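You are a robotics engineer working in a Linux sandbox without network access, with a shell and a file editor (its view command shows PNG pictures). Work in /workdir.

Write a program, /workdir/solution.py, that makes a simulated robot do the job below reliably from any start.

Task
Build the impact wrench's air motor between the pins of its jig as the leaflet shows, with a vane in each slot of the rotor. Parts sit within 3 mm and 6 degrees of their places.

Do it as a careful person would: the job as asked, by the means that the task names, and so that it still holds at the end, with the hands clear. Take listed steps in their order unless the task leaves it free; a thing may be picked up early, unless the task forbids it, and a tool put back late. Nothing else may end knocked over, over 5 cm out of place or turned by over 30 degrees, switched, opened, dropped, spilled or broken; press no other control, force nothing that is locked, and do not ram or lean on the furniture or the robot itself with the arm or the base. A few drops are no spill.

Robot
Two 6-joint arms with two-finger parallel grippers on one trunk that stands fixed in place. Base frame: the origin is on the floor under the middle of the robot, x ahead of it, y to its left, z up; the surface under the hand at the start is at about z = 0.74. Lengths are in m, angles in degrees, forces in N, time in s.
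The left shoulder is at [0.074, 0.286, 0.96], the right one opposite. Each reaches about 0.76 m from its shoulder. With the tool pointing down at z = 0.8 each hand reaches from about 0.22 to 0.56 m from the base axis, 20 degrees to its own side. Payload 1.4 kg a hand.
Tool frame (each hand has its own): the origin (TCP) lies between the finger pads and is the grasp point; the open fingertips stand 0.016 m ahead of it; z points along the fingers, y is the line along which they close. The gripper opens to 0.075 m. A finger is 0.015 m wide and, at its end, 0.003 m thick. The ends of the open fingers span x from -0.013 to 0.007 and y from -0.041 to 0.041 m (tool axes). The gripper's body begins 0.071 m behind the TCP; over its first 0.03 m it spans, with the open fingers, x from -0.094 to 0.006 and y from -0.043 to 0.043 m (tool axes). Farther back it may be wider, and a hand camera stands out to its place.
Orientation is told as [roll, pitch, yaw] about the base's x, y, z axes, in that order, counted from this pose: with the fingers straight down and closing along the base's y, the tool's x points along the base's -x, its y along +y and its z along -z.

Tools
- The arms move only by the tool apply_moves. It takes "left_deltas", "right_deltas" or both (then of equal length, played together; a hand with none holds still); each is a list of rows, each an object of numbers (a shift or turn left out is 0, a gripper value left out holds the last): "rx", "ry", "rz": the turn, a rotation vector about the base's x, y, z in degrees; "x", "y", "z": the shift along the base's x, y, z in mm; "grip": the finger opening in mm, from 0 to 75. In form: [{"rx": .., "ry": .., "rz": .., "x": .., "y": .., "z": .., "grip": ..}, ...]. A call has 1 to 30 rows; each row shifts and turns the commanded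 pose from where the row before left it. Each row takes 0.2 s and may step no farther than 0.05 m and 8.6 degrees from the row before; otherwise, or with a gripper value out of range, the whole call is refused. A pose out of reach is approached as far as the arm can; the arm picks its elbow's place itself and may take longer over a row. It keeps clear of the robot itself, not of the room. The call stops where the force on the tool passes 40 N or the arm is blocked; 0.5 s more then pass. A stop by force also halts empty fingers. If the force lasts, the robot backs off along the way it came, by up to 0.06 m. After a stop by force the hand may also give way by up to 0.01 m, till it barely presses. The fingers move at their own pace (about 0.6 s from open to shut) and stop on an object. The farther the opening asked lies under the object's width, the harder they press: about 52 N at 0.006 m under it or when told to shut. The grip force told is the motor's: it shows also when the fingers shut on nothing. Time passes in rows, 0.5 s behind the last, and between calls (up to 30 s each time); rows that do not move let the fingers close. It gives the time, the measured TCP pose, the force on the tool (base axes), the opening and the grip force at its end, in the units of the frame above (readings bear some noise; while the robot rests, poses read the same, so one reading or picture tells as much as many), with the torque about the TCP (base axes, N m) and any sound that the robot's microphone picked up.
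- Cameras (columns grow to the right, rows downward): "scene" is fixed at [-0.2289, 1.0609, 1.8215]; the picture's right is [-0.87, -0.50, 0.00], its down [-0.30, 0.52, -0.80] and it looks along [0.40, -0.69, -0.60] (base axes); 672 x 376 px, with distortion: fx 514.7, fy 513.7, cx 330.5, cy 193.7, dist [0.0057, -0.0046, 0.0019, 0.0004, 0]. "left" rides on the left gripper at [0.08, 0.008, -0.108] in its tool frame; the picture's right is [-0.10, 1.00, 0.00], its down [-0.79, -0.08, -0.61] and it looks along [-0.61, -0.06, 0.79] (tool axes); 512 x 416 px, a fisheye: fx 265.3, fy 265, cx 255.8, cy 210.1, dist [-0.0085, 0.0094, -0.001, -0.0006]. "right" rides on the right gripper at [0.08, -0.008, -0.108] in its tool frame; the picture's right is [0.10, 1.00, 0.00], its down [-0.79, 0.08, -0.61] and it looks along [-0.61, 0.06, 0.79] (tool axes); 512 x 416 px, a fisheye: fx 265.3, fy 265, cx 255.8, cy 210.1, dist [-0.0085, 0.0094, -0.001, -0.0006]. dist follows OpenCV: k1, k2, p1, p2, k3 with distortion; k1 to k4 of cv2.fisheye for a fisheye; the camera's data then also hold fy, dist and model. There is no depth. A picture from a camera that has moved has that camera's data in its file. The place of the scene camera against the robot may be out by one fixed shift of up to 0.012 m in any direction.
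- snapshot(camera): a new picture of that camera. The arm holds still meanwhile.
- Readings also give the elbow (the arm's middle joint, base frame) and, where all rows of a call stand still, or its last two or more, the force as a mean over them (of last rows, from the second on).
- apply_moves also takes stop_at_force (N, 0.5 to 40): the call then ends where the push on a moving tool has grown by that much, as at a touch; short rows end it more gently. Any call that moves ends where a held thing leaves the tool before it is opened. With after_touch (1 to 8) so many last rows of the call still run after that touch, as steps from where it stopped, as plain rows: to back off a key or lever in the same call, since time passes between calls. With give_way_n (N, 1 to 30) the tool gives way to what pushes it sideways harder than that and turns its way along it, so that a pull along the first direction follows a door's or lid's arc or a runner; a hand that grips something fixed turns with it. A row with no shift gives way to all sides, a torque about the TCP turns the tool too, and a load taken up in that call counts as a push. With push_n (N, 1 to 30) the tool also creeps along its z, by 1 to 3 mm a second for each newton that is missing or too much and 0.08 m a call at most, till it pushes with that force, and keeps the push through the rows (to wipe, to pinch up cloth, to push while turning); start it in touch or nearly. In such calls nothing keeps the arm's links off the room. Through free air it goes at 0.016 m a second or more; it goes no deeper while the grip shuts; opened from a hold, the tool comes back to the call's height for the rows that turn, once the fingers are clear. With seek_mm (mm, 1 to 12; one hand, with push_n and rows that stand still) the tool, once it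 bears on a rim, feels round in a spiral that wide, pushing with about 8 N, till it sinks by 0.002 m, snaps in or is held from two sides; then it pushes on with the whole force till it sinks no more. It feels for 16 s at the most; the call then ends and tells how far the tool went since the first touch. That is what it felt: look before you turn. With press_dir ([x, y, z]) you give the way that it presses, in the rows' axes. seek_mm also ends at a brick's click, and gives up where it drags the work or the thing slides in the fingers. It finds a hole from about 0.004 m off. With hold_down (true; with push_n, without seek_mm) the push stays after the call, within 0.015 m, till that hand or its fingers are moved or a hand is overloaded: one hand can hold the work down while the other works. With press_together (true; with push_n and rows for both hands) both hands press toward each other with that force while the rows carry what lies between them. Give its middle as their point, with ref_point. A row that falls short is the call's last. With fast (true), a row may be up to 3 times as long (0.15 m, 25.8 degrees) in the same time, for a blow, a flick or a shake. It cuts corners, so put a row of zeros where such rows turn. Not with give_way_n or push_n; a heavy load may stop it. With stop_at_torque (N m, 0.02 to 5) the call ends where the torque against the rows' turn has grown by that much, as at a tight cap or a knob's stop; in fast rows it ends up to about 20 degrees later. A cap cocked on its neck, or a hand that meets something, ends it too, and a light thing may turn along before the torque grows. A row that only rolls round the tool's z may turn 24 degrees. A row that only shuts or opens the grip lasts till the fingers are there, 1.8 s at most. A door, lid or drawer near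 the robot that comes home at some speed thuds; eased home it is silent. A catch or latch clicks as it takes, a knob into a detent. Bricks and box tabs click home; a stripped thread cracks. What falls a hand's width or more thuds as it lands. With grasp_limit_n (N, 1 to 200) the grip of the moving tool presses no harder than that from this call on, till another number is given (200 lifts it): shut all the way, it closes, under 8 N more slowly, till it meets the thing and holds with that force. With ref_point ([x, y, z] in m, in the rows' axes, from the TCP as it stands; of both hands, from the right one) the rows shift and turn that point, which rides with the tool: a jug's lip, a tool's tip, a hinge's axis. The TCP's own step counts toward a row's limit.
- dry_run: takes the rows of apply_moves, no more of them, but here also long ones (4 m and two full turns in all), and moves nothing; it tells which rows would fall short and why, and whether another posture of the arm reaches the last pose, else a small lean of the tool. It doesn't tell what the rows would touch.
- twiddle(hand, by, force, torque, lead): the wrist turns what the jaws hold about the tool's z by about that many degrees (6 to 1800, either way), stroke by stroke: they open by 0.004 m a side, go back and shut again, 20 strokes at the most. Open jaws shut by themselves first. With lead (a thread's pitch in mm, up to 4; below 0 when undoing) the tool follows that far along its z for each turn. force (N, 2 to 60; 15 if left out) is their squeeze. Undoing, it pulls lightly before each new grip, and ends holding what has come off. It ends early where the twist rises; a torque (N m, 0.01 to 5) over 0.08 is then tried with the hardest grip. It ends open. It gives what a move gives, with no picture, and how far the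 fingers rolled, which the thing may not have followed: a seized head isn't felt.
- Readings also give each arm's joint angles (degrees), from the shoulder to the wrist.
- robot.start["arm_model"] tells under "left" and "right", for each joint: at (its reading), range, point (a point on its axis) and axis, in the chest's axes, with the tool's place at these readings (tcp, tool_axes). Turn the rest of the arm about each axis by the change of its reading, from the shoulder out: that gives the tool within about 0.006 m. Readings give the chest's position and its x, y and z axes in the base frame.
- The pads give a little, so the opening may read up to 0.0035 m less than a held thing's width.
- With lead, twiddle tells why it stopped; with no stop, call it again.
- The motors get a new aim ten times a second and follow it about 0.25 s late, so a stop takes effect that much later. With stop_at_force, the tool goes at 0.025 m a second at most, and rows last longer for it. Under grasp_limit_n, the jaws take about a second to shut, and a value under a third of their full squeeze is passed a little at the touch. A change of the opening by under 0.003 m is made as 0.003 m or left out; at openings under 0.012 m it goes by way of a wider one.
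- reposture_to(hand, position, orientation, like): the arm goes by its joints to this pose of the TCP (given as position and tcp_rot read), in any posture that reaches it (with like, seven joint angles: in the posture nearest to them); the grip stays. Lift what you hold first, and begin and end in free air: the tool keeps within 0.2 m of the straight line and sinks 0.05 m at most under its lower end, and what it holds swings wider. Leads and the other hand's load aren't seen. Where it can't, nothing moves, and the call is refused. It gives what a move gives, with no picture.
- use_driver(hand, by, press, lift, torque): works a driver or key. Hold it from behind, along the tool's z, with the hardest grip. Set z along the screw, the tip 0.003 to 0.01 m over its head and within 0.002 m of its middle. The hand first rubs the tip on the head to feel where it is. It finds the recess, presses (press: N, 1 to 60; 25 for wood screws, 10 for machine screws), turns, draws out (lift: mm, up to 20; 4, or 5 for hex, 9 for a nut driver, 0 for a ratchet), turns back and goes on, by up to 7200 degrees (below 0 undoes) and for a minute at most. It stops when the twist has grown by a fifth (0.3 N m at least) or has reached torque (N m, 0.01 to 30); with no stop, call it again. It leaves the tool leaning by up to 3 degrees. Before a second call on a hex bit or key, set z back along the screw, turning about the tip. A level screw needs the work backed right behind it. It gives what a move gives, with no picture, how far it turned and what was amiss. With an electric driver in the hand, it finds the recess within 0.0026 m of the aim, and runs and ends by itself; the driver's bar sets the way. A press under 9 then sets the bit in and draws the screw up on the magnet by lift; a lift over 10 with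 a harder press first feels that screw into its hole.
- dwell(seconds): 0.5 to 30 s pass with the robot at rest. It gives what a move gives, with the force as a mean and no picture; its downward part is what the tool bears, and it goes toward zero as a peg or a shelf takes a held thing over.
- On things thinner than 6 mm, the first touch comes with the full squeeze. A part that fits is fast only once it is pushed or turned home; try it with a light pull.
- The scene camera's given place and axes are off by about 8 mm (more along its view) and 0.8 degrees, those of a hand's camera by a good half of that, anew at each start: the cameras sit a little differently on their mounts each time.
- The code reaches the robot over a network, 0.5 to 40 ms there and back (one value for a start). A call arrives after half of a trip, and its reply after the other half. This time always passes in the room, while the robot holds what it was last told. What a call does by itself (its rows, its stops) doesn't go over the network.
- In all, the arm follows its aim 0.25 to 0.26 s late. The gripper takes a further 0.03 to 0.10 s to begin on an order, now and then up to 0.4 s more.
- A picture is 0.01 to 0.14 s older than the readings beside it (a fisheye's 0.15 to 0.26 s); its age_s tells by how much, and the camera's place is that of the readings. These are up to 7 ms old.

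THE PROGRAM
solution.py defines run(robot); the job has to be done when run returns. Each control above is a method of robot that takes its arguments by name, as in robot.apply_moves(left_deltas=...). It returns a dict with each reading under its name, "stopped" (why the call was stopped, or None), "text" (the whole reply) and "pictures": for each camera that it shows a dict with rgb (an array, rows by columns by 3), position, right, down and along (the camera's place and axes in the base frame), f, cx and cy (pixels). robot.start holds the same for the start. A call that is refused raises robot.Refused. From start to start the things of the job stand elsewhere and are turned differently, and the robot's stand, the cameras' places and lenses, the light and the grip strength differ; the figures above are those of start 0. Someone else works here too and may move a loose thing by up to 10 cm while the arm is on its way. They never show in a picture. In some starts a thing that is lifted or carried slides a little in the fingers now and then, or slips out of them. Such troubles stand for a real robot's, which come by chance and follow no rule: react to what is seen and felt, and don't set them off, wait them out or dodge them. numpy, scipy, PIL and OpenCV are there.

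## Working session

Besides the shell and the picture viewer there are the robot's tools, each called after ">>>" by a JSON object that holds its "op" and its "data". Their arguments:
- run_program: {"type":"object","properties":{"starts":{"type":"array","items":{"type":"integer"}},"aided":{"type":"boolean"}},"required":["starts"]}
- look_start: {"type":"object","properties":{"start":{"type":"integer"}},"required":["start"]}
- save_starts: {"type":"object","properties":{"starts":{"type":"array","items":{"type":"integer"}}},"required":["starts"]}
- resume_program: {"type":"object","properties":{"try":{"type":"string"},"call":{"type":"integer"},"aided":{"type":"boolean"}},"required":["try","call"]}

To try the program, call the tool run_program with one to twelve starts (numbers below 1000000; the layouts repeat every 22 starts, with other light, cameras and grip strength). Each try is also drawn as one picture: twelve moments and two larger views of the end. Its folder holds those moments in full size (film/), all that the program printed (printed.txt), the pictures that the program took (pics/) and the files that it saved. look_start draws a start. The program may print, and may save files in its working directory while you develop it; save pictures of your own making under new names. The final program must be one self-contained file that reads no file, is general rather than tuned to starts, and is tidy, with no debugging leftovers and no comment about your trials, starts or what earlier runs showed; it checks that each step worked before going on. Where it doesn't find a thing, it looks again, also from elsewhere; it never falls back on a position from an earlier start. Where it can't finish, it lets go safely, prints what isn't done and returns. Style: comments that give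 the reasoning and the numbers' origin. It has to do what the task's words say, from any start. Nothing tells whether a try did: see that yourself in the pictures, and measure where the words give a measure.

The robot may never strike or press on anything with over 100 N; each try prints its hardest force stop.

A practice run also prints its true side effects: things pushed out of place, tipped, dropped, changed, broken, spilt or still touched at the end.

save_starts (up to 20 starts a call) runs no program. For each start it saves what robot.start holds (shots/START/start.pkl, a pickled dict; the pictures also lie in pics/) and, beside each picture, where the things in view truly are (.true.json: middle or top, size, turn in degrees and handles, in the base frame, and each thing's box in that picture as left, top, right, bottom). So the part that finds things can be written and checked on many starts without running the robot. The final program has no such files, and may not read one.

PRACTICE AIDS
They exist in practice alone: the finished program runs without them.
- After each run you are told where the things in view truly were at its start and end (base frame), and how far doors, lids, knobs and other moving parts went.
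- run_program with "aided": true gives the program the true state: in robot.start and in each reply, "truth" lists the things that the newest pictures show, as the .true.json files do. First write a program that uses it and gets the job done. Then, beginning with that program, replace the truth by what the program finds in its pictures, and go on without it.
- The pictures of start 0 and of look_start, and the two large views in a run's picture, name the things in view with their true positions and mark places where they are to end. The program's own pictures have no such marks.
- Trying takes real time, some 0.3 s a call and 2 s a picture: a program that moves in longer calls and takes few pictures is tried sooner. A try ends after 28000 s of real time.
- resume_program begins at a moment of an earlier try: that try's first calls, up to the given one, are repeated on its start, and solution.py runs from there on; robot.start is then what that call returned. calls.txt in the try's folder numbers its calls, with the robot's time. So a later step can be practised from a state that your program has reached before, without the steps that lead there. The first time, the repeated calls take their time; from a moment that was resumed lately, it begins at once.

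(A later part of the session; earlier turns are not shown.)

```bash
cd /workdir && cat src/10_geom.py src/20_shapes.py src/25_parts.py
```

```text
from functools import cached_property

import cv2
import numpy as np
from scipy.spatial import ConvexHull
from scipy.spatial.transform import Rotation

# ---------------------------------------------------------------- geometry (mm, degrees)

EX, EY, EZ = np.eye(3)


def unit(v):
    return v / np.maximum(np.linalg.norm(v, axis=-1, keepdims=True), 1e-12)


def turn(vector):
    """Rotation matrix of a rotation vector in degrees."""
    return Rotation.from_rotvec(vector, degrees=True).as_matrix()


def turn_of(matrix):
    return Rotation.from_matrix(matrix).as_rotvec(degrees=True)


def turn_onto(a, b):
    """The smallest rotation that takes direction a to direction b."""
    axis = np.cross(a, b)
    return turn(unit(axis) * np.degrees(np.arctan2(np.linalg.norm(axis), a @ b)))


def heading(v):
    return np.degrees(np.arctan2(v[1], v[0]))


def level(angle):
    """The level unit vector with this heading."""
    return np.array([np.cos(np.radians(angle)), np.sin(np.radians(angle)), 0.0])


def wrap(angle, period=360.0):
    return (angle + period / 2) % period - period / 2


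class Pose:
    """A rigid transform; `pose @ points` maps them from its own frame to its parent's."""

    def __init__(self, p=(0, 0, 0), R=np.eye(3)):
        self.p, self.R = np.array(p, float), np.array(R, float)

    def __matmul__(self, other):
        if isinstance(other, Pose):
            return Pose(self.R @ other.p + self.p, self.R @ other.R)
        return np.asarray(other, float) @ self.R.T + self.p

    def inv(self):
        return Pose(-self.R.T @ self.p, self.R.T)

    def moved(self, shift=(0, 0, 0), by=(0, 0, 0)):
        """Shifted, and turned about its own origin, both along the parent's axes."""
        return Pose(self.p + shift, turn(by) @ self.R)

    def minus(self, other):
        """The shift and the turn that lead from `other` to this pose, as six numbers."""
        return np.r_[self.p - other.p, turn_of(self.R @ other.R.T)]

    @property
    def yaw(self):
        return heading((turn_onto(self.R[:, 2], EZ) @ self.R)[:, 0])

    @property
    def tilt(self):
        return np.degrees(np.arccos(np.clip(self.R[2, 2], -1, 1)))


def upright(p, yaw=0.0):
    return Pose(p, turn(EZ * yaw))


# ---------------------------------------------------------------- shapes: edges to look for, solids that hide them and are in the way

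class Round:
    """A solid cylinder or a tube along z."""

    def __init__(self, radius, z0, z1, centre=(0, 0), bore=0.0, bore_centre=(0, 0)):
        self.radius, self.z0, self.z1, self.bore = radius, z0, z1, bore
        self.centre, self.bore_centre = np.array(centre, float), np.array(bore_centre, float)
        rims = [arc(radius, z, step=7, centre=centre) for z in np.linspace(z0, z1, int((z1 - z0) / 10) + 2)[:-1]]
        self.points = np.vstack(rims + [arc(radius, z1, step=min(7, radius / 2), centre=centre)])[:, :3]  # fingers pass closest to the top

    def gap(self, points):
        """About how far points lie outside."""
        sideways = np.linalg.norm(points[..., :2] - self.centre, axis=-1) - self.radius
        if self.bore:
            sideways = np.maximum(sideways, self.bore - np.linalg.norm(points[..., :2] - self.bore_centre, axis=-1))
        return np.maximum(sideways, np.maximum(self.z0 - points[..., 2], points[..., 2] - self.z1))

    def hides(self, points, eye, grow):
        step = eye - points

        def span(radius, centre):
            """The stretch of point + t * step that lies within this radius."""
            o, d = points[:, :2] - centre, step[:, :2]
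            a = (d * d).sum(1) + 1e-9
            mid = -(o * d).sum(1) / a
            half = mid ** 2 - ((o * o).sum(1) - radius ** 2) / a
            half = np.where(half > 0, np.sqrt(np.abs(half)), -1.0)
            return mid - half, mid + half

        dz = np.where(np.abs(step[:, 2]) < 1e-6, 1e-6, step[:, 2])
        ta, tb = (self.z0 - grow - points[:, 2]) / dz, (self.z1 + grow - points[:, 2]) / dz
        t0, t1 = span(self.radius + grow, self.centre)
        t0 = np.maximum(np.maximum(t0, np.minimum(ta, tb)), 0)
        t1 = np.minimum(np.minimum(t1, np.maximum(ta, tb)), 1)
        hit = t0 < t1
        if self.bore:
            b0, b1 = span(self.bore - grow, self.bore_centre)
            hit &= (t0 < b0) | (t1 > b1)
        return hit


class Hull:
    """The convex hull of some corners."""

    def __init__(self, corners):
        hull = ConvexHull(corners)
        self.corners, self.planes = hull.points, np.unique(hull.equations.round(6), axis=0)
        self.sides = {tuple(sorted(pair)) for face in hull.simplices for pair in zip(face, np.roll(face, 1))}

    @property
    def points(self):
        ends = self.corners[np.array(list(self.sides))]
        between = [np.linspace(a, b, min(4, int(np.linalg.norm(b - a) / 25)) + 2)[1:-1] for a, b in ends]
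        return np.vstack([self.corners] + between)

    def gap(self, points):
        return (points @ self.planes[:, :3].T + self.planes[:, 3]).max(-1)

    def hides(self, points, eye, grow):
        outside = points @ self.planes[:, :3].T + self.planes[:, 3] - grow
        rate = (eye - points) @ self.planes[:, :3].T
        t = -outside / np.where(np.abs(rate) < 1e-9, 1e-9, rate)
        return np.where(rate < 0, t, 0).max(1).clip(0) < np.where(rate >= 0, t, 1).min(1).clip(None, 1)


def block(x0, x1, y0, y1, z0, z1):
    return Hull([(x, y, z) for x in (x0, x1) for y in (y0, y1) for z in (z0, z1)])


# An edge is sampled as rows of seven numbers: a point, the edge's direction, and its kind.
# The kind tells what is known of its two sides: seen from the camera, the side to the left
# of the direction is the brighter, the bluer, ... one. (Weights of red, green and blue.)
ANY, BRIGHT, DARK, BLUE, RED, NOT_GREEN = range(6)
KINDS = unit(np.array([(0, 0, 0), (1, 1, 1), (-1, -1, -1), (-0.3, -0.7, 1), (1, -0.8, -0.2), (0.7, -1, 0.3)], np.float32))


def line(a, b, kind=ANY, step=2.0, margin=0.6):
    a, b = np.array(a, float), np.array(b, float)
    length = np.linalg.norm(b - a)
    count = max(2, int(round(length / step)))
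    s = np.linspace(margin, length - margin, count)
    return np.c_[a + np.outer(s, (b - a) / length), np.tile(np.r_[(b - a) / length, kind], (count, 1))]


def path(corners, kind=ANY, step=2.0):
    return np.vstack([line(a, b, kind, step) for a, b in zip(corners, corners[1:])])


def rectangle(x0, x1, y0, y1, z, kind=ANY, step=2.0):
    """Counter-clockwise from above, so that the kind tells of the inside; likewise for arcs."""
    return path([(x0, y0, z), (x1, y0, z), (x1, y1, z), (x0, y1, z), (x0, y0, z)], kind, step)


def arc(radius, z, kind=ANY, first=0.0, last=360.0, step=2.0, centre=(0, 0)):
    count = max(3, int(np.radians(last - first) * radius / step))
    a = np.radians(first + (last - first) * (np.arange(count) + 0.5) / count)
    c, s = np.cos(a), np.sin(a)
    return np.c_[centre[0] + radius * c, centre[1] + radius * s, z + 0 * a, -s, c, 0 * a, kind + 0 * a]


def flanks(radius, z0, z1, eye, kind=ANY, step=2.0, centre=(0, 0)):
    """The two outlines of a cylinder's side as seen from `eye`."""
    to_eye = eye[:2] - centre
    distance = np.linalg.norm(to_eye)
    if distance < 1.2 * radius:
        return np.zeros((0, 7))
    spread = np.degrees(np.arccos(radius / distance))
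    left, right = (np.r_[centre, 0] + radius * level(heading(to_eye) + side * spread) for side in (-1, 1))
    return np.vstack([line(left + EZ * z1, left + EZ * z0, kind, step), line(right + EZ * z0, right + EZ * z1, kind, step)])


def placed(edges, pose):
    return np.c_[pose @ edges[:, :3], edges[:, 3:6] @ pose.R.T, edges[:, 6]]


def on_table(shape, pose):
    """The pose raised or lowered till the shape rests on the table."""
    return pose.moved(-EZ * (pose @ shape.points)[:, 2].min())


def spun(edges, angles):
    """Copies of some edges, turned about z."""
    return np.vstack([placed(edges, upright((0, 0, 0), a)) for a in angles])


# ---------------------------------------------------------------- the things, as measured in close-up pictures
# Each stands upright in its own frame, with the origin in the middle of its underside.

def facing(eye, radius, centre=(0, 0)):
    """The headings between which a cylinder's side faces the eye."""
    to_eye = eye[:2] - centre
    spread = np.degrees(np.arccos(min(0.99, radius / max(np.linalg.norm(to_eye), 1e-6))))
    return heading(to_eye) - spread, heading(to_eye) + spread


def off_slots(edges, count, half_width):
    """Without the samples that fall into one of `count` radial slots, the first of which lies along x."""
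    angle = wrap(np.degrees(np.arctan2(edges[:, 1], edges[:, 0])), 360 / count)
    return edges[np.hypot(edges[:, 0], edges[:, 1]) * np.abs(np.sin(np.radians(angle))) > half_width + 0.5]


class Shape:
    """`solids` make up a thing's body. `outline` gives the edges that stay put when a round thing
    turns about its axis, `marks` those that go round with it; it looks the same every SYMMETRY degrees."""
    SYMMETRY = None

    @cached_property
    def points(self):
        return np.vstack([solid.points for solid in self.solids])

    def gap(self, points):
        return np.min([solid.gap(points) for solid in self.solids], axis=0)

    def edges(self, eye):
        return np.vstack([self.outline(eye), self.marks(eye)])

    def steepness(self, eye):
        """The sine of the angle at which the eye looks down on the top."""
        return unit(eye - EZ * self.HEIGHT)[2]


class Only(Shape):
    """A shape with some of its edges."""

    def __init__(self, shape, edges):
        self.solids, self.edges = shape.solids, edges


class Hand(Shape):
    """The gripper in the tool frame, at one opening; `whole` adds what its own camera never sees."""

    def __init__(self, opening, whole=False):
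        self.half = opening / 2
        self.solids = [block(-98, 8, -62, 62, -140, -55)]
        for side in (1, -1):
            ends = [(6.5, 16, 2.7), (-6.5, 16, 2.7), (6.5, -10, 7.2), (-26, -10, 7.2)]
            roots = [(6.5, -10, 7.2), (-26, -10, 7.2), (6.5, -50, 23.5), (-58, -37, 18), (6.5, -62, 23.5), (-88, -62, 23.5)]
            for corners in (ends, roots):
                self.solids.append(Hull([(x, side * (self.half + y), z) for x, z, thick in corners for y in (0, thick)]))
        if whole:
            camera = Pose((80, 0, -108), turn(EY * -37.6)) @ block(-16, 16, -26, 26, -30, 5).corners
            self.solids += [Hull(np.vstack([camera, block(0, 8, -26, 26, -150, -120).corners])), block(-85, -5, -40, 40, -240, -140)]

    def edges(self, eye):
        """The fingers' outlines: their outer edge on the camera's side, the tip, and the far edge of the pad."""
        outer = [(6.5, 22.1, -46), (6.5, 7.2, -10), (6.5, 2.65, 15.8), (6.5, 0.45, 15.8)]
        inner = [(-7.0, 0.45, 15), (-20, 0.45, 0), (-33, 0.45, -20)]
        return np.vstack([path([(x, side * (self.half + y), z) for x, y, z in corners[::side]], DARK)
                          for side in (1, -1) for corners in (outer, inner)])


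class Jig(Shape):
    """The blue plate with its seat; the two pins stand on the y axis. FOOT and BRIM are where its chamfered edges show."""
    NAME = "jig"
    HALF_X, HALF_Y, FOOT, BASE = 42.2, 50.15, 1.4, 5.8
    SEAT_R, BRIM, SEAT, HOLE_R = 29.1, 14.5, 16.0, 6.8
    SCREW_X, SCREW_Y, SCREW_Z, SCREW_R = 34.2, 42.25, 8.7, 3.9
    LABEL_0, LABEL_1, LABEL_Y = -40.5, -30.8, 26.3
    PIN_Y, PIN_R, PIN_TOP = 25.6, 1.85, 84.5

    def __init__(self):
        self.solids = [block(-self.HALF_X, self.HALF_X, -self.HALF_Y, self.HALF_Y, 0, self.BASE),
                       Round(self.SEAT_R, 0, self.BRIM, bore=self.HOLE_R)]
        self.solids += [Round(self.PIN_R, 0, self.PIN_TOP, (0, y)) for y in (-self.PIN_Y, self.PIN_Y)]

    def edges(self, eye):
        rim = rectangle(-self.HALF_X, self.HALF_X, -self.HALF_Y, self.HALF_Y, self.FOOT, BLUE, 2.5)
        rim[np.cross(rim[:, 3:6], eye - rim[:, :3])[:, 2] > 0, 2] = self.BASE  # far sides show their upper edge
        out = [rim, rectangle(self.LABEL_0, self.LABEL_1, -self.LABEL_Y, self.LABEL_Y, self.BASE, BRIGHT, 2.5),
               arc(self.SEAT_R, self.BRIM, step=3), arc(self.HOLE_R, self.BRIM, DARK)]
        out += [arc(self.SCREW_R, self.SCREW_Z, BRIGHT, centre=(a * self.SCREW_X, b * self.SCREW_Y))
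                for a in (-1, 1) for b in (-1, 1)]
        out += [flanks(self.PIN_R, self.SEAT + 2, self.PIN_TOP - 3, eye, step=2.5, centre=(0, y))
                for y in (-self.PIN_Y, self.PIN_Y)]
        return np.vstack(out)


class Ring(Shape):
    """What the end plates and the cylinder share: a round outside with two notches on the x axis.
    RADIUS is where the chamfered rims show, LIP where the notches' edges do."""
    RADIUS, LIP, NOTCH_R, NOTCH_HALF = 27.0, 27.45, 23.0, 2.5
    SYMMETRY, BORE_AT = 180, (0.0, 0.0)

    def __init__(self):
        self.solids = [Round(self.RADIUS, 0, self.HEIGHT, bore=self.BORE, bore_centre=self.BORE_AT)]

    def outline(self, eye):
        first, last = facing(eye, self.RADIUS)
        rim = [arc(self.RADIUS, self.HEIGHT, self.SHOULDER, first, last), arc(self.RADIUS, 0, self.FOOT, first, last),
               arc(self.RADIUS, self.HEIGHT, self.BACK, last, first + 360), flanks(self.RADIUS, 0, self.HEIGHT, eye, self.FOOT)]
        rim = off_slots(np.vstack(rim), 2, self.NOTCH_HALF)
        return np.vstack([rim, self.face()]) if self.steepness(eye) > 0.17 else rim  # a glancing view shows no details of the top

    def marks(self, eye):
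        r, y, z = self.NOTCH_R, self.NOTCH_HALF, self.HEIGHT
        x = np.sqrt(self.LIP ** 2 - y ** 2)
        notch = [path([(x, y, z), (r, y, z), (r, -y, z), (x, -y, z)], self.NOTCH, 0.9),
                 line((x, y, 0), (x, y, z), self.NOTCH), line((x, -y, z), (x, -y, 0), self.NOTCH)]
        return spun(np.vstack(notch), (0, 180))


class BlackPlate(Ring):
    NAME, HEIGHT, BORE, LIP = "black end plate", 11.5, 4.9, 27.0
    BACK, SHOULDER, FOOT, NOTCH = DARK, BRIGHT, DARK, ANY
    SHRUNK = 0.98  # at a glancing view it mirrors its surroundings all along its outline, and looks this much smaller

    def __init__(self):
        self.solids = [Round(self.SHRUNK * self.RADIUS, 0, self.HEIGHT, bore=self.BORE)]

    def face(self):
        return arc(self.BORE, self.HEIGHT, step=1.5)

    def edges(self, eye):
        edges, middle = super().edges(eye), EZ * self.HEIGHT / 2
        edges[:, :3] = middle + (edges[:, :3] - middle) * np.interp(self.steepness(eye), [0.14, 0.38], [self.SHRUNK, 1])
        return edges


class BronzePlate(Ring):
    NAME, HEIGHT, BORE, SEAL_IN, SEAL_OUT = "bronze end plate", 12.0, 5.75, 8.14, 12.13
    BACK, SHOULDER, FOOT, NOTCH = NOT_GREEN, BRIGHT, NOT_GREEN, DARK

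    def face(self):
        return np.vstack([arc(self.BORE, self.HEIGHT, DARK), arc(self.SEAL_IN, self.HEIGHT, BRIGHT),
                          arc(self.SEAL_OUT, self.HEIGHT, DARK)])


class Cylinder(Ring):
    """Its bore is off the middle, so that the rotor touches the thick wall."""
    NAME, HEIGHT, BORE, BORE_AT, SYMMETRY = "cylinder", 40.0, 21.15, (0.0, 3.0), 360
    BACK, SHOULDER, FOOT, NOTCH = ANY, BRIGHT, DARK, DARK

    def face(self):
        return np.zeros((0, 7))

    def marks(self, eye):
        return np.vstack([super().marks(eye), arc(self.BORE, self.HEIGHT - 0.5, DARK, centre=self.BORE_AT),
                          arc(self.BORE, 0, BRIGHT, centre=self.BORE_AT)])


class Rotor(Shape):
    """The origin is under the slotted body; the stub hangs below it, the splined shaft stands on it."""
    NAME, SYMMETRY = "rotor", 60
    RADIUS, HEIGHT, SLOT_R, SLOT_HALF = 18.0, 40.0, 6.4, 1.85
    SHAFT_R, SHAFT_TOP, STUB_R, STUB = 5.0, 60.6, 4.5, 11.0

    def __init__(self):
        self.solids = [Round(self.RADIUS, 0, self.HEIGHT), Round(self.SHAFT_R, 0, self.SHAFT_TOP),
                       Round(self.STUB_R, -self.STUB, 0)]

    def ends(self, eye):
        return np.vstack([flanks(self.SHAFT_R - 0.3, self.HEIGHT, self.SHAFT_TOP, eye), arc(self.SHAFT_R, self.SHAFT_TOP, step=1.5),
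                          flanks(self.STUB_R, -self.STUB, 0, eye), arc(self.STUB_R, -self.STUB, step=1.5)])

    def rims(self):
        return off_slots(np.vstack([arc(self.RADIUS, self.HEIGHT), arc(self.RADIUS, 0)]), 6, self.SLOT_HALF)

    def outline(self, eye):
        return np.vstack([self.rims(), flanks(self.RADIUS, 0, self.HEIGHT, eye), self.ends(eye)])

    def edges(self, eye):
        """Without the flanks: they mirror what is behind them, and the nearest slot would be taken for them."""
        return np.vstack([self.rims(), self.ends(eye), self.marks(eye)])

    def marks(self, eye):
        r, y, z = self.SLOT_R, self.SLOT_HALF, self.HEIGHT
        x = np.sqrt(self.RADIUS ** 2 - y ** 2)
        mouth = lambda height: [(x, y, height), (r, y, height), (r, -y, height), (x, -y, height)]
        # An end face shows its slots the less, the more glancing the view; the lower one lies in the shade.
        slot = [line((x, y, 0), (x, y, z), ANY), line((x, -y, z), (x, -y, 0), ANY)]
        steepness = self.steepness(eye)
        if steepness > 0.2:
            slot.append(path(mouth(z), DARK, max(1.2, 0.22 / steepness ** 2)))
        elif unit(eye)[2] < -0.4:
            slot.append(path(mouth(0)[::-1], ANY, 4))
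        slots = spun(np.vstack(slot), range(0, 360, 60))
        # A slot seen from the side is too narrow to show both of its edges.
        aslant = (unit(slots[:, :2]) * unit(eye[:2] - slots[:, :2])).sum(1) < 0.35
        return slots[~(aslant & (np.abs(slots[:, 5]) > 0.5))]


class Vane(Shape):
    """Wide along x, thin along y."""
    NAME = "vane"
    HALF_X, HALF_Y, HEIGHT = 5.5, 1.5, 40.0

    def __init__(self):
        self.solids = [block(-self.HALF_X, self.HALF_X, -self.HALF_Y, self.HALF_Y, 0, self.HEIGHT)]

    def edges(self, eye):
        return box_outline((self.HALF_X, self.HALF_Y, self.HEIGHT), eye, RED, 1.2)


def box_outline(size, eye, kind, step):
    """The edges of a box (half length, half width, height) at which a seen face meets an unseen one."""
    half, middle = np.array(size) * [1, 1, 0.5], EZ * size[2] / 2
    seen = lambda normal: normal @ (eye - middle) > np.abs(normal) @ half
    out = []
    for front in np.vstack([np.eye(3), -np.eye(3)]):
        for back in np.vstack([np.eye(3), -np.eye(3)]):
            if front @ back == 0 and seen(front) and not seen(back):
                along = np.cross(front, back)
                out.append(line(middle + (front + back - along) * half, middle + (front + back + along) * half, kind, step))
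    return np.vstack(out)


class Rack(Shape):
    """The wooden block: six slots that hold a vane each, wide along x, and a hole for the rotor's stub.
    With `vanes`, the vanes in these slots count as part of it."""
    NAME = "rack"
    HALF_X, HALF_Y, HEIGHT, HOLE = 52.0, 82.0, 18.0, (0.0, 48.0)
    SLOTS = [np.array([x, y, 4.0]) for x in (35, 0, -35) for y in (-62, -17)]

    def __init__(self, vanes=()):
        self.vanes = vanes
        self.solids = [block(-self.HALF_X, self.HALF_X, -self.HALF_Y, self.HALF_Y, 0, self.HEIGHT)]
        self.solids += [Hull(Vane().solids[0].corners + slot) for slot in vanes]

    def edges(self, eye):
        top = rectangle(-self.HALF_X, self.HALF_X, -self.HALF_Y, self.HALF_Y, self.HEIGHT, BRIGHT, 4)
        near = np.cross(top[:, 3:6], eye - top[:, :3])[:, 2] < 0
        vanes = [placed(Vane().edges(eye - slot), Pose(slot))[::2] for slot in self.vanes]
        return np.vstack([box_outline((self.HALF_X, self.HALF_Y, self.HEIGHT), eye, RED, 4), top[near], *vanes])


class Leaflet(Shape):
    """The card behind the jig, which leans back by 27 degrees. Others stand in a row with it, so it is
    taken as a long wall; the origin lies on its front foot."""
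    NAME = "leaflet"

    def __init__(self):
        self.solids = [Hull([(x, y, z) for x, z in ((0, 0), (135, 265), (150, 0)) for y in (-450, 650)])]

    def edges(self, eye):
        return line(EY * 170, EY * -110, NOT_GREEN, 3)
```

```bash
cd /workdir && cat src/30_view.py src/40_chain.py
```

```text
# ---------------------------------------------------------------- pictures

class View:
    """One picture of a hand camera (a fisheye), and the camera's pose."""

    def __init__(self, picture):
        self.rgb = np.asarray(picture["rgb"]).astype(np.float32)
        # The square root evens out the contrast of edges in dark and in bright places.
        self.tone = cv2.GaussianBlur(16 * np.sqrt(self.rgb + 8), (0, 0), 0.7)
        self.slopes = [cv2.Sobel(self.tone, -1, *d, scale=0.125) for d in ((1, 0), (0, 1))]
        self.focal = np.array([picture["f"], picture.get("fy", picture["f"])], float)
        self.middle = np.array([picture["cx"], picture["cy"]], float)
        self.lens = np.r_[np.asarray(picture["dist"], float)[3::-1], 1.0]
        axes = np.column_stack([picture["right"], picture["down"], picture["along"]])
        self.told = Pose(1000 * np.asarray(picture["position"]), Rotation.from_matrix(axes).as_matrix())
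        self.pose, self.tool, self.hand, self.anchored = self.told, None, [], False

    def place(self, tool, mount, carried):
        """Sets where the tool was; `carried` lists the (shape, pose) of what rode on it."""
        self.tool, self.pose = tool, tool @ mount
        self.hand = [(shape, tool @ pose) for shape, pose in carried]

    @cached_property
    def colours(self):
        """Logarithms of red to green, of blue to green, and of green, each counted from the green table's.
        That takes out the light and the camera's cast."""
        red, green, blue = np.log(cv2.GaussianBlur(self.rgb, (0, 0), 0.8) + 6).transpose(2, 0, 1)
        colours = np.stack([red - green, blue - green, green], -1)
        lit = colours[green > np.median(green)]
        greenness = -np.maximum(lit[:, 0], lit[:, 1])
        return colours - np.median(lit[greenness > np.percentile(greenness, 80)], axis=0)

    def pixels(self, points):
        q = (points - self.pose.p) @ self.pose.R
        r = np.maximum(np.hypot(q[..., 0], q[..., 1]), 1e-9)
        angle = np.arctan2(r, q[..., 2])
        return q[..., :2] * (angle * np.polyval(self.lens, angle ** 2) / r)[..., None] * self.focal + self.middle

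    def rays(self, pixels):
        q = (np.asarray(pixels, float) - self.middle) / self.focal
        r = np.maximum(np.linalg.norm(q, axis=-1), 1e-9)
        angle = r
        for _ in range(4):
            angle = r / np.polyval(self.lens, angle ** 2)
        return np.concatenate([q * (np.sin(angle) / r)[..., None], np.cos(angle)[..., None]], -1) @ self.pose.R.T

    def shows(self, pixels, margin=4):
        """Inside the frame, and inside the lens's image circle (275 px across its radius)."""
        height, width = self.rgb.shape[:2]
        return ((pixels > margin).all(-1) & (pixels < np.array([width, height]) - 1 - margin).all(-1)
                & (np.linalg.norm(pixels - self.middle, axis=-1) < 272 - margin))

    def sample(self, image, pixels):
        flat = pixels.reshape(len(pixels), -1, 2).astype(np.float32)
        values = cv2.remap(image, flat, None, cv2.INTER_CUBIC, borderMode=cv2.BORDER_REPLICATE)
        return values.reshape(pixels.shape[:-1] + image.shape[2:])

    def trace(self, edges):
        """Where edges lie in the picture, and the unit vector from each toward its left side."""
        at = self.pixels(edges[:, :3])
        along = unit(self.pixels(edges[:, :3] + 0.1 * edges[:, 3:6]) - at)
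        return at, along[:, ::-1] * [1, -1]

    def per_mm(self, points, directions):
        """How many pixels each point moves along its direction in the picture for 1 mm along x, y and z."""
        at = self.pixels(points)
        return np.column_stack([((self.pixels(points + 0.1 * e) - at) * directions).sum(1) for e in (EX, EY, EZ)]) / 0.1

    def find_edges(self, at, across, kinds, reach):
        """How far across (px) the nearest clear edge lies from each place, and its contrast."""
        offsets = np.arange(-reach - 1.5, reach + 1.6, 0.5)
        grid = at[:, None] + offsets[None, :, None] * across[:, None]
        along = (across[:, ::-1] * [-1, 1])[:, None]
        profile = sum(self.sample(self.tone, grid + s * along) for s in (-1, 0, 1)) / 3
        slope = contrast(profile[:, 2:] - profile[:, :-2], kinds)
        before, here, after = slope[:, :-2], slope[:, 1:-1], slope[:, 2:]
        offsets = offsets[2:-2]
        merit = np.where((here >= before) & (here > after), here / (here + 10), 0)
        merit = merit * np.exp(-0.5 * (offsets / (0.7 * reach + 0.3)) ** 2)
        best = (np.arange(len(at)), merit.argmax(1))
        bend = np.maximum(2 * here[best] - before[best] - after[best], 1e-6)
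        fine = np.clip((after[best] - before[best]) / (2 * bend), -0.5, 0.5)
        return offsets[best[1]] + 0.5 * fine, np.where(merit[best] > 0, here[best], 0)


def pixels_for(view, point, length):
    """About how many pixels a length spans at this point."""
    return int(np.clip(view.focal[0] * length / np.linalg.norm(point - view.pose.p), 5, 32))


def contrast(change, kinds):
    """How much of a change of colour (edges first, colours last) is of each edge's kind."""
    shape = (-1,) + (1,) * (change.ndim - 2)
    signed = (change * KINDS[kinds.astype(int)].reshape(shape + (3,))).sum(-1)
    return np.where(kinds.reshape(shape) == ANY, np.linalg.norm(change, axis=-1), np.maximum(signed, 0))


def hidden(points, eye, things, grow):
    """Which points one of the (shape, pose) things hides from `eye`."""
    out = np.zeros(len(points), bool)
    for shape, pose in things:
        back = pose.inv()
        local, local_eye = back @ points, back @ eye
        for solid in shape.solids:
            out |= solid.hides(local, local_eye, grow)
    return out


def visible_edges(view, shape, pose, others=()):
    """The edges of a shape (in its own frame) that the camera should see."""
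    edges = shape.edges(pose.inv() @ view.pose.p)
    points = pose @ edges[:, :3]
    keep = view.shows(view.pixels(points)) & ~hidden(points, view.pose.p, [(shape, pose)], -0.3)
    # Other things are taken a little larger, so that their outlines are not mistaken for this one's.
    keep &= ~hidden(points, view.pose.p, view.hand + list(others), 0.8)
    return edges[keep]


def edge_equations(view, edges, origin, reach):
    """For edges placed in the room: how far (px) the picture wants each moved, how the six
    numbers of a move about `origin` do that, and how clear each edge is (0 to 1)."""
    at, across = view.trace(edges)
    offset, strength = view.find_edges(at, across, edges[:, 6], reach)
    slope = view.per_mm(edges[:, :3], across)
    rows = np.c_[slope, np.radians(np.cross(edges[:, :3] - origin, slope))]
    return offset, rows, strength ** 2 / (strength ** 2 + 3.0 ** 2)


def covariance(spread):
    """Of a pose, from six deviations along the room's axes (or a covariance already)."""
    return np.diag(np.square(spread, dtype=float)) if np.ndim(spread) == 1 else spread


def along(shift, by):
    """The covariance of a pose that may be off by this move."""
    return np.outer(np.r_[shift, by], np.r_[shift, by])


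class Fit:
    """A pose found in a picture. `score` is the share of the expected edges that were there,
    `count` how many were expected, `information` the inverse covariance that they give."""

    def __init__(self, pose, score=0.0, count=0, information=np.zeros((6, 6))):
        self.pose, self.score, self.count, self.information = pose, score, count, information


def fit(views, shape, pose, spread, others=(), reaches=(4, 3, 2, 1.5, 1.2), expected=None):
    """Moves a shape till its edges lie on those of a view, or of a list of views.

    `spread` tells how far it may lie from `expected`.
    """
    expected = expected or pose
    prior = np.linalg.inv(covariance(spread))
    for reach in reaches:
        sights = [(view, placed(visible_edges(view, shape, pose, others), pose)) for view in np.atleast_1d(views)]
        equations = [edge_equations(view, edges, pose.p, reach) for view, edges in sights if len(edges) >= 8]
        if not equations:
            return Fit(pose)
        offset, rows, clear = (np.concatenate(parts) for parts in zip(*equations))
        pull, step = prior @ expected.minus(pose), np.zeros(6)
        for scale in (0.6, 0.4, 0.3, 0.3):
            weight = clear / (1 + ((offset - rows @ step) / (scale * reach)) ** 2) ** 2
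            # Neighbouring samples err together, so each counts as if good to 1 px only.
            information = rows.T @ (rows * weight[:, None])
            step = np.linalg.solve(information + prior, rows.T @ (weight * offset) + pull)
        pose = pose.moved(step[:3], step[3:])
    score = np.mean(clear * np.exp(-0.5 * ((offset - rows @ step) / 0.6) ** 2))
    return Fit(pose, score, len(rows), information)


def edge_merits(view, shape, pose, others, radius):
    """How well a shape's edges match when they are shifted in the picture by up to `radius` px (rows, columns), and their middle."""
    edges = placed(visible_edges(view, shape, pose, others), pose)
    if len(edges) < 8:
        return np.zeros((1, 1), np.float32), pose.p
    edges = edges[::max(1, len(edges) // 150)]
    at, across = view.trace(edges)
    gx, gy = view.slopes
    steps = np.arange(-radius, radius + 1)
    u = np.clip(np.round(at[:, 0, None, None]).astype(int) + steps[None, None, :], 0, gx.shape[1] - 1)
    v = np.clip(np.round(at[:, 1, None, None]).astype(int) + steps[None, :, None], 0, gx.shape[0] - 1)
    nx, ny = (across[:, k, None, None, None].astype(np.float32) for k in (0, 1))
    su, sv = gx[v, u], gy[v, u]
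    with_it, against = contrast(su * nx + sv * ny, edges[:, 6]), np.linalg.norm(su * ny - sv * nx, axis=3)
    return (np.maximum(with_it - against, 0) / (with_it + 4)).mean(0), edges[:, :3].mean(0)


def slide_to_edges(view, shape, pose, spread, others, radius, keep):
    """The best few poses among those that differ from `pose` by a shift in the picture, with their merits."""
    merit, middle = edge_merits(view, shape, pose, others, radius)
    peaks = np.argwhere(merit == cv2.dilate(merit, np.ones((5, 5))))
    peaks = peaks[np.argsort(-merit[tuple(peaks.T)])[:keep]]
    rays = view.rays(view.pixels(middle) + peaks[:, ::-1] - len(merit) // 2)
    # Along each ray, the place that the spread makes likeliest.
    weighted = np.linalg.solve(covariance(spread)[:3, :3], rays.T).T
    distances = weighted @ (middle - view.pose.p) / (weighted * rays).sum(1)
    return [Fit(pose.moved(view.pose.p + distance * ray - middle), merit[tuple(peak)]) for distance, ray, peak in zip(distances, rays, peaks)]


def slide_in_views(views, shape, pose):
    """The pose shifted, by up to 24 mm sideways and 12 mm in height, to where its edges match best in all these views."""
    steps = np.arange(-24, 25, 1.5)
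    shifts, total = np.stack(np.meshgrid(steps, steps, steps[8:-8]), -1).reshape(-1, 3), 0
    for view in views:
        merit, middle = edge_merits(view, shape, pose, (), pixels_for(view, pose.p, 28))
        at = np.round(view.pixels(middle + shifts) - view.pixels(middle)).astype(int) + len(merit) // 2
        # The views agree to about 1 mm only.
        merit = np.pad(cv2.dilate(merit, np.ones((3, 3))), 1)
        total = total + merit[tuple(np.clip(at + 1, 0, len(merit) - 1).T[::-1])]
    return Fit(pose.moved(shifts[total.argmax()]), total.max() / len(views))


def best(fits):
    return max(fits, key=lambda found: found.score, default=Fit(Pose()))


def ranked(fits, count):
    return sorted(fits, key=lambda found: -found.score)[:count]


def search(view, shape, poses, spread, others=(), radius=12, keep=2):
    """The best fit that starts within `radius` px of one of these poses."""
    starts = [start for pose in poses for start in slide_to_edges(view, shape, pose, spread, others, radius, keep)]
    rough = [fit(view, shape, start.pose, spread, others, (4, 2.5, 1.5)) for start in ranked(starts, 6)]
    return best(fit(view, shape, found.pose, spread, others, (2.5, 1.5, 1.2, 1.2)) for found in ranked(rough, 3))


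def spin_to_marks(view, shape, pose, others, within=180.0, keep=2):
    """The best few of the poses that differ from `pose` by a turn about the shape's axis."""
    within = min(within, shape.SYMMETRY / 2)
    poses = [pose @ upright((0, 0, 0), angle) for angle in np.arange(-within, within, 3.0)]
    marks = [placed(shape.marks(turned.inv() @ view.pose.p), turned) for turned in poses]
    edges, owner = np.vstack(marks), np.repeat(np.arange(len(poses)), [len(some) for some in marks])
    seen = view.shows(view.pixels(edges[:, :3])) & ~hidden(edges[:, :3], view.pose.p, view.hand + list(others), 0.8)
    seen &= np.concatenate([~hidden(some[:, :3], view.pose.p, [(shape, turned)], -0.3) for some, turned in zip(marks, poses)])
    if not seen.any():
        return [pose]
    offset, strength = view.find_edges(*view.trace(edges[seen]), edges[seen, 6], 2)
    there = strength / (strength + 6) * np.exp(-0.5 * (offset / 1.2) ** 2)
    merit = np.bincount(owner[seen], there, len(poses)) / (np.bincount(owner[seen], minlength=len(poses)) + 10)
    peaks = np.flatnonzero((merit >= np.roll(merit, 1)) & (merit >= np.roll(merit, -1)))
    return [poses[k] for k in peaks[np.argsort(-merit[peaks])[:keep]]]


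def locate(view, shape, poses, spread, others=(), radius=12, within=180.0):
    """Like `search`; a round thing may also be turned about its axis by up to `within`."""
    if not shape.SYMMETRY:
        return search(view, shape, poses, spread, others, radius)
    rough = search(view, Only(shape, shape.outline), poses, spread, others, radius)
    if rough.score < 0.3:
        return rough
    spread = covariance(spread) + along(np.zeros(3), 5 * rough.pose.R[:, 2])
    return best(fit(view, shape, pose, spread, others, (2.5, 2, 1.5, 1.2, 1.2))
                for pose in spin_to_marks(view, shape, rough.pose, others, within))


def measure_mount(picture, told):
    """Where a hand's camera truly sits in the tool frame, from the outlines of the open fingers.

    It is off by some millimetres and tenths of a degree. The fingers are tried at several distances,
    since their two edges are easily mixed up.
    """
    view, hand = View(picture), Hand(OPEN)
    view.pose, hand.solids = told, []
    spread = [4, 4, 4, 0.45, 0.45, 0.45]
    starts = [start for depth in (-10, -5, 0, 5, 10)
              for start in slide_to_edges(view, hand, Pose(depth * told.R[:, 2]), spread, (), 30, 1)]
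    found = best(fit(view, hand, start.pose, spread, (), (6, 4, 3, 2, 1.5, 1.2), Pose()) for start in starts)
    return Fit(found.pose.inv() @ told, found.score)


class Plan:
    """What some views show of the level plane at one height, as a map with 2 mm cells.

    `test` picks out colours; `marked` tells for each cell what share of the views that see it show
    such a colour. A view doesn't see a cell if its line of sight meets something that is known.
    """
    CELL = 2.0

    def __init__(self, views, corner, size, height, known, test):
        x, y = np.meshgrid(*(np.arange(low, low + length, self.CELL) for low, length in zip(corner, size)), indexing="ij")
        self.points = np.stack([x, y, height + 0 * x], -1)
        seeing, marking = np.zeros(x.shape), np.zeros(x.shape)
        for view in views:
            eye, pixels = view.pose.p, view.pixels(self.points)
            feet = eye + (self.points[::2, ::2] - eye) * eye[2] / max(eye[2] - height, 1)
            covered = hidden(feet.reshape(-1, 3), eye, view.hand + known, 2.5).reshape(feet.shape[:2])
            seen = view.shows(pixels) & ~covered.repeat(2, 0).repeat(2, 1)[:len(x), :x.shape[1]]
            seeing += seen
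            marking += seen & test(*np.moveaxis(view.sample(view.colours, pixels), -1, 0))
        self.seen, self.marked = seeing > 0, marking / np.maximum(seeing, 1)

    def at(self, cells, points):
        index = np.round((points[..., :2] - self.points[0, 0, :2]) / self.CELL).astype(int)
        return cells[tuple(np.moveaxis(np.clip(index, 0, np.array(cells.shape) - 1), -1, 0))]

    def share(self, kernel):
        """How much of what is seen of a kernel around each cell is marked; mostly unseen counts as little."""
        weights = (kernel / kernel.sum()).astype(np.float32)
        total = lambda cells: cv2.filter2D(cells.astype(np.float32), -1, weights, borderType=cv2.BORDER_CONSTANT)
        return total(self.marked) / np.maximum(total(self.seen), 0.45)

    def spots(self, shape, yaws, count):
        """Poses on the table at which a shape's footprint is marked and a band around it is not, the clearest first."""
        reach = self.CELL * (np.linalg.norm(shape.points[:, :2], axis=1).max() // self.CELL + 8)
        steps = np.arange(-reach, reach + 1, self.CELL)
        around = np.stack(np.meshgrid(steps, steps, [2.0], indexing="ij"), -1)[:, :, 0]
        gaps = [Hull(shape.points).gap(upright((0, 0, 0), -yaw) @ around) for yaw in yaws]
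        merits = np.array([self.share(gap < 0) - 1.3 * self.share((gap > 2) & (gap < 14)) for gap in gaps])
        merit = cv2.GaussianBlur(merits.max(0), (0, 0), 1.5)
        peaks = np.argwhere((merit == cv2.dilate(merit, np.ones((21, 21)))) & (merit > 0.08))
        return [upright(self.points[i, j] * [1, 1, 0], yaws[merits[:, i, j].argmax()])
                for i, j in peaks[np.argsort(-merit[tuple(peaks.T)])[:count]]]

# ---------------------------------------------------------------- an arm's joints

def angle_about(axis, a, b):
    """The angle from a to b about an axis that is square to both."""
    return np.degrees(np.arctan2((np.cross(a, b) * axis).sum(-1), (a * b).sum(-1)))


class Chain:
    """The arm as the robot tells it: a waist, three parallel joints (shoulder, elbow, wrist),
    a sideways joint, and the tool's roll, whose axes meet."""
    # Close to a straight elbow (14 degrees) the tool lies centimetres from where it is read.
    LEAST_ELBOW = 30.0

    def __init__(self, model, chest):
        used = [0, 1, 3, 4, 5, 6]  # the model lists a seventh joint that these arms lack
        mirrored = np.sign(model["axis"][0][2])  # the left arm counts three of its joints the other way
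        signs = np.array([mirrored, 1, 1, 1, mirrored, mirrored])[:, None]
        self.at = np.array(model["at"])[used] * signs[:, 0]
        self.low, self.high = np.sort(np.array(model["range"])[used] * signs).T
        self.low[2] = self.LEAST_ELBOW
        self.points = chest @ (1000 * np.array(model["point"])[used])
        self.axes = unit(np.array(model["axis"])[used] * signs) @ chest.R.T
        self.tool = chest @ Pose(1000 * np.array(model["tcp"]), Rotation.from_matrix(np.transpose(model["tool_axes"])).as_matrix())
        waist, shoulder, elbow, wrist, sideways, roll = self.points
        centre = roll + (sideways - roll) @ self.axes[5] * self.axes[5]
        self.centre = self.tool.inv() @ centre
        self.shoulder = np.linalg.norm((shoulder - waist)[:2]), shoulder[2]
        self.links = np.linalg.norm([elbow - shoulder, wrist - elbow, centre - wrist], axis=1)
        self.zero = self.at - self._angles(self.tool.p, self.tool.R)

    def forward(self, joints):
        """The tool's pose, and a point on each joint's axis with its direction."""
        pose, points, axes = Pose(), [], []
        for point, axis, R in zip(self.points, self.axes, turn(self.axes * (joints - self.at)[:, None])):
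            points.append(pose @ point)
            axes.append(pose.R @ axis)
            pose = pose @ Pose(point - R @ point, R)
        return pose @ self.tool, np.array(points), np.array(axes)

    def _angles(self, p, R):
        upper, fore, drop = self.links
        centre = p + R @ self.centre - self.points[0] * [1, 1, 0]
        outward = unit(centre * [1, 1, 0])
        across = np.cross(EZ, outward)
        sideways = unit(np.cross(across, R[..., 2]))
        down = np.cross(sideways, across)
        span = centre - drop * down - outward * self.shoulder[0] - EZ * self.shoulder[1]
        length = np.linalg.norm(span, axis=-1)
        bend = np.arccos(np.clip((length ** 2 - upper ** 2 - fore ** 2) / (2 * upper * fore), -1, 1))
        shoulder = angle_about(across, EZ, span) - np.degrees(np.arctan2(fore * np.sin(bend), upper + fore * np.cos(bend)))
        wrist = angle_about(across, -EZ, down) - shoulder - np.degrees(bend)
        return np.stack([angle_about(EZ, EX, outward), shoulder, np.degrees(bend), wrist,
                         angle_about(sideways, down, R[..., 2]), angle_about(R[..., 2], sideways, R[..., 0])], -1)

    def inverse(self, p, R):
        """The joint angles for one tool pose or for many; a pose too far away gets a straight elbow."""
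        middle = (self.low + self.high) / 2
        return middle + wrap(self.zero + self._angles(p, R) - middle)

    def room(self, joints):
        """How many degrees are left to the nearest end of a joint's range."""
        return np.minimum(joints - self.low, self.high - joints).min(-1)
```

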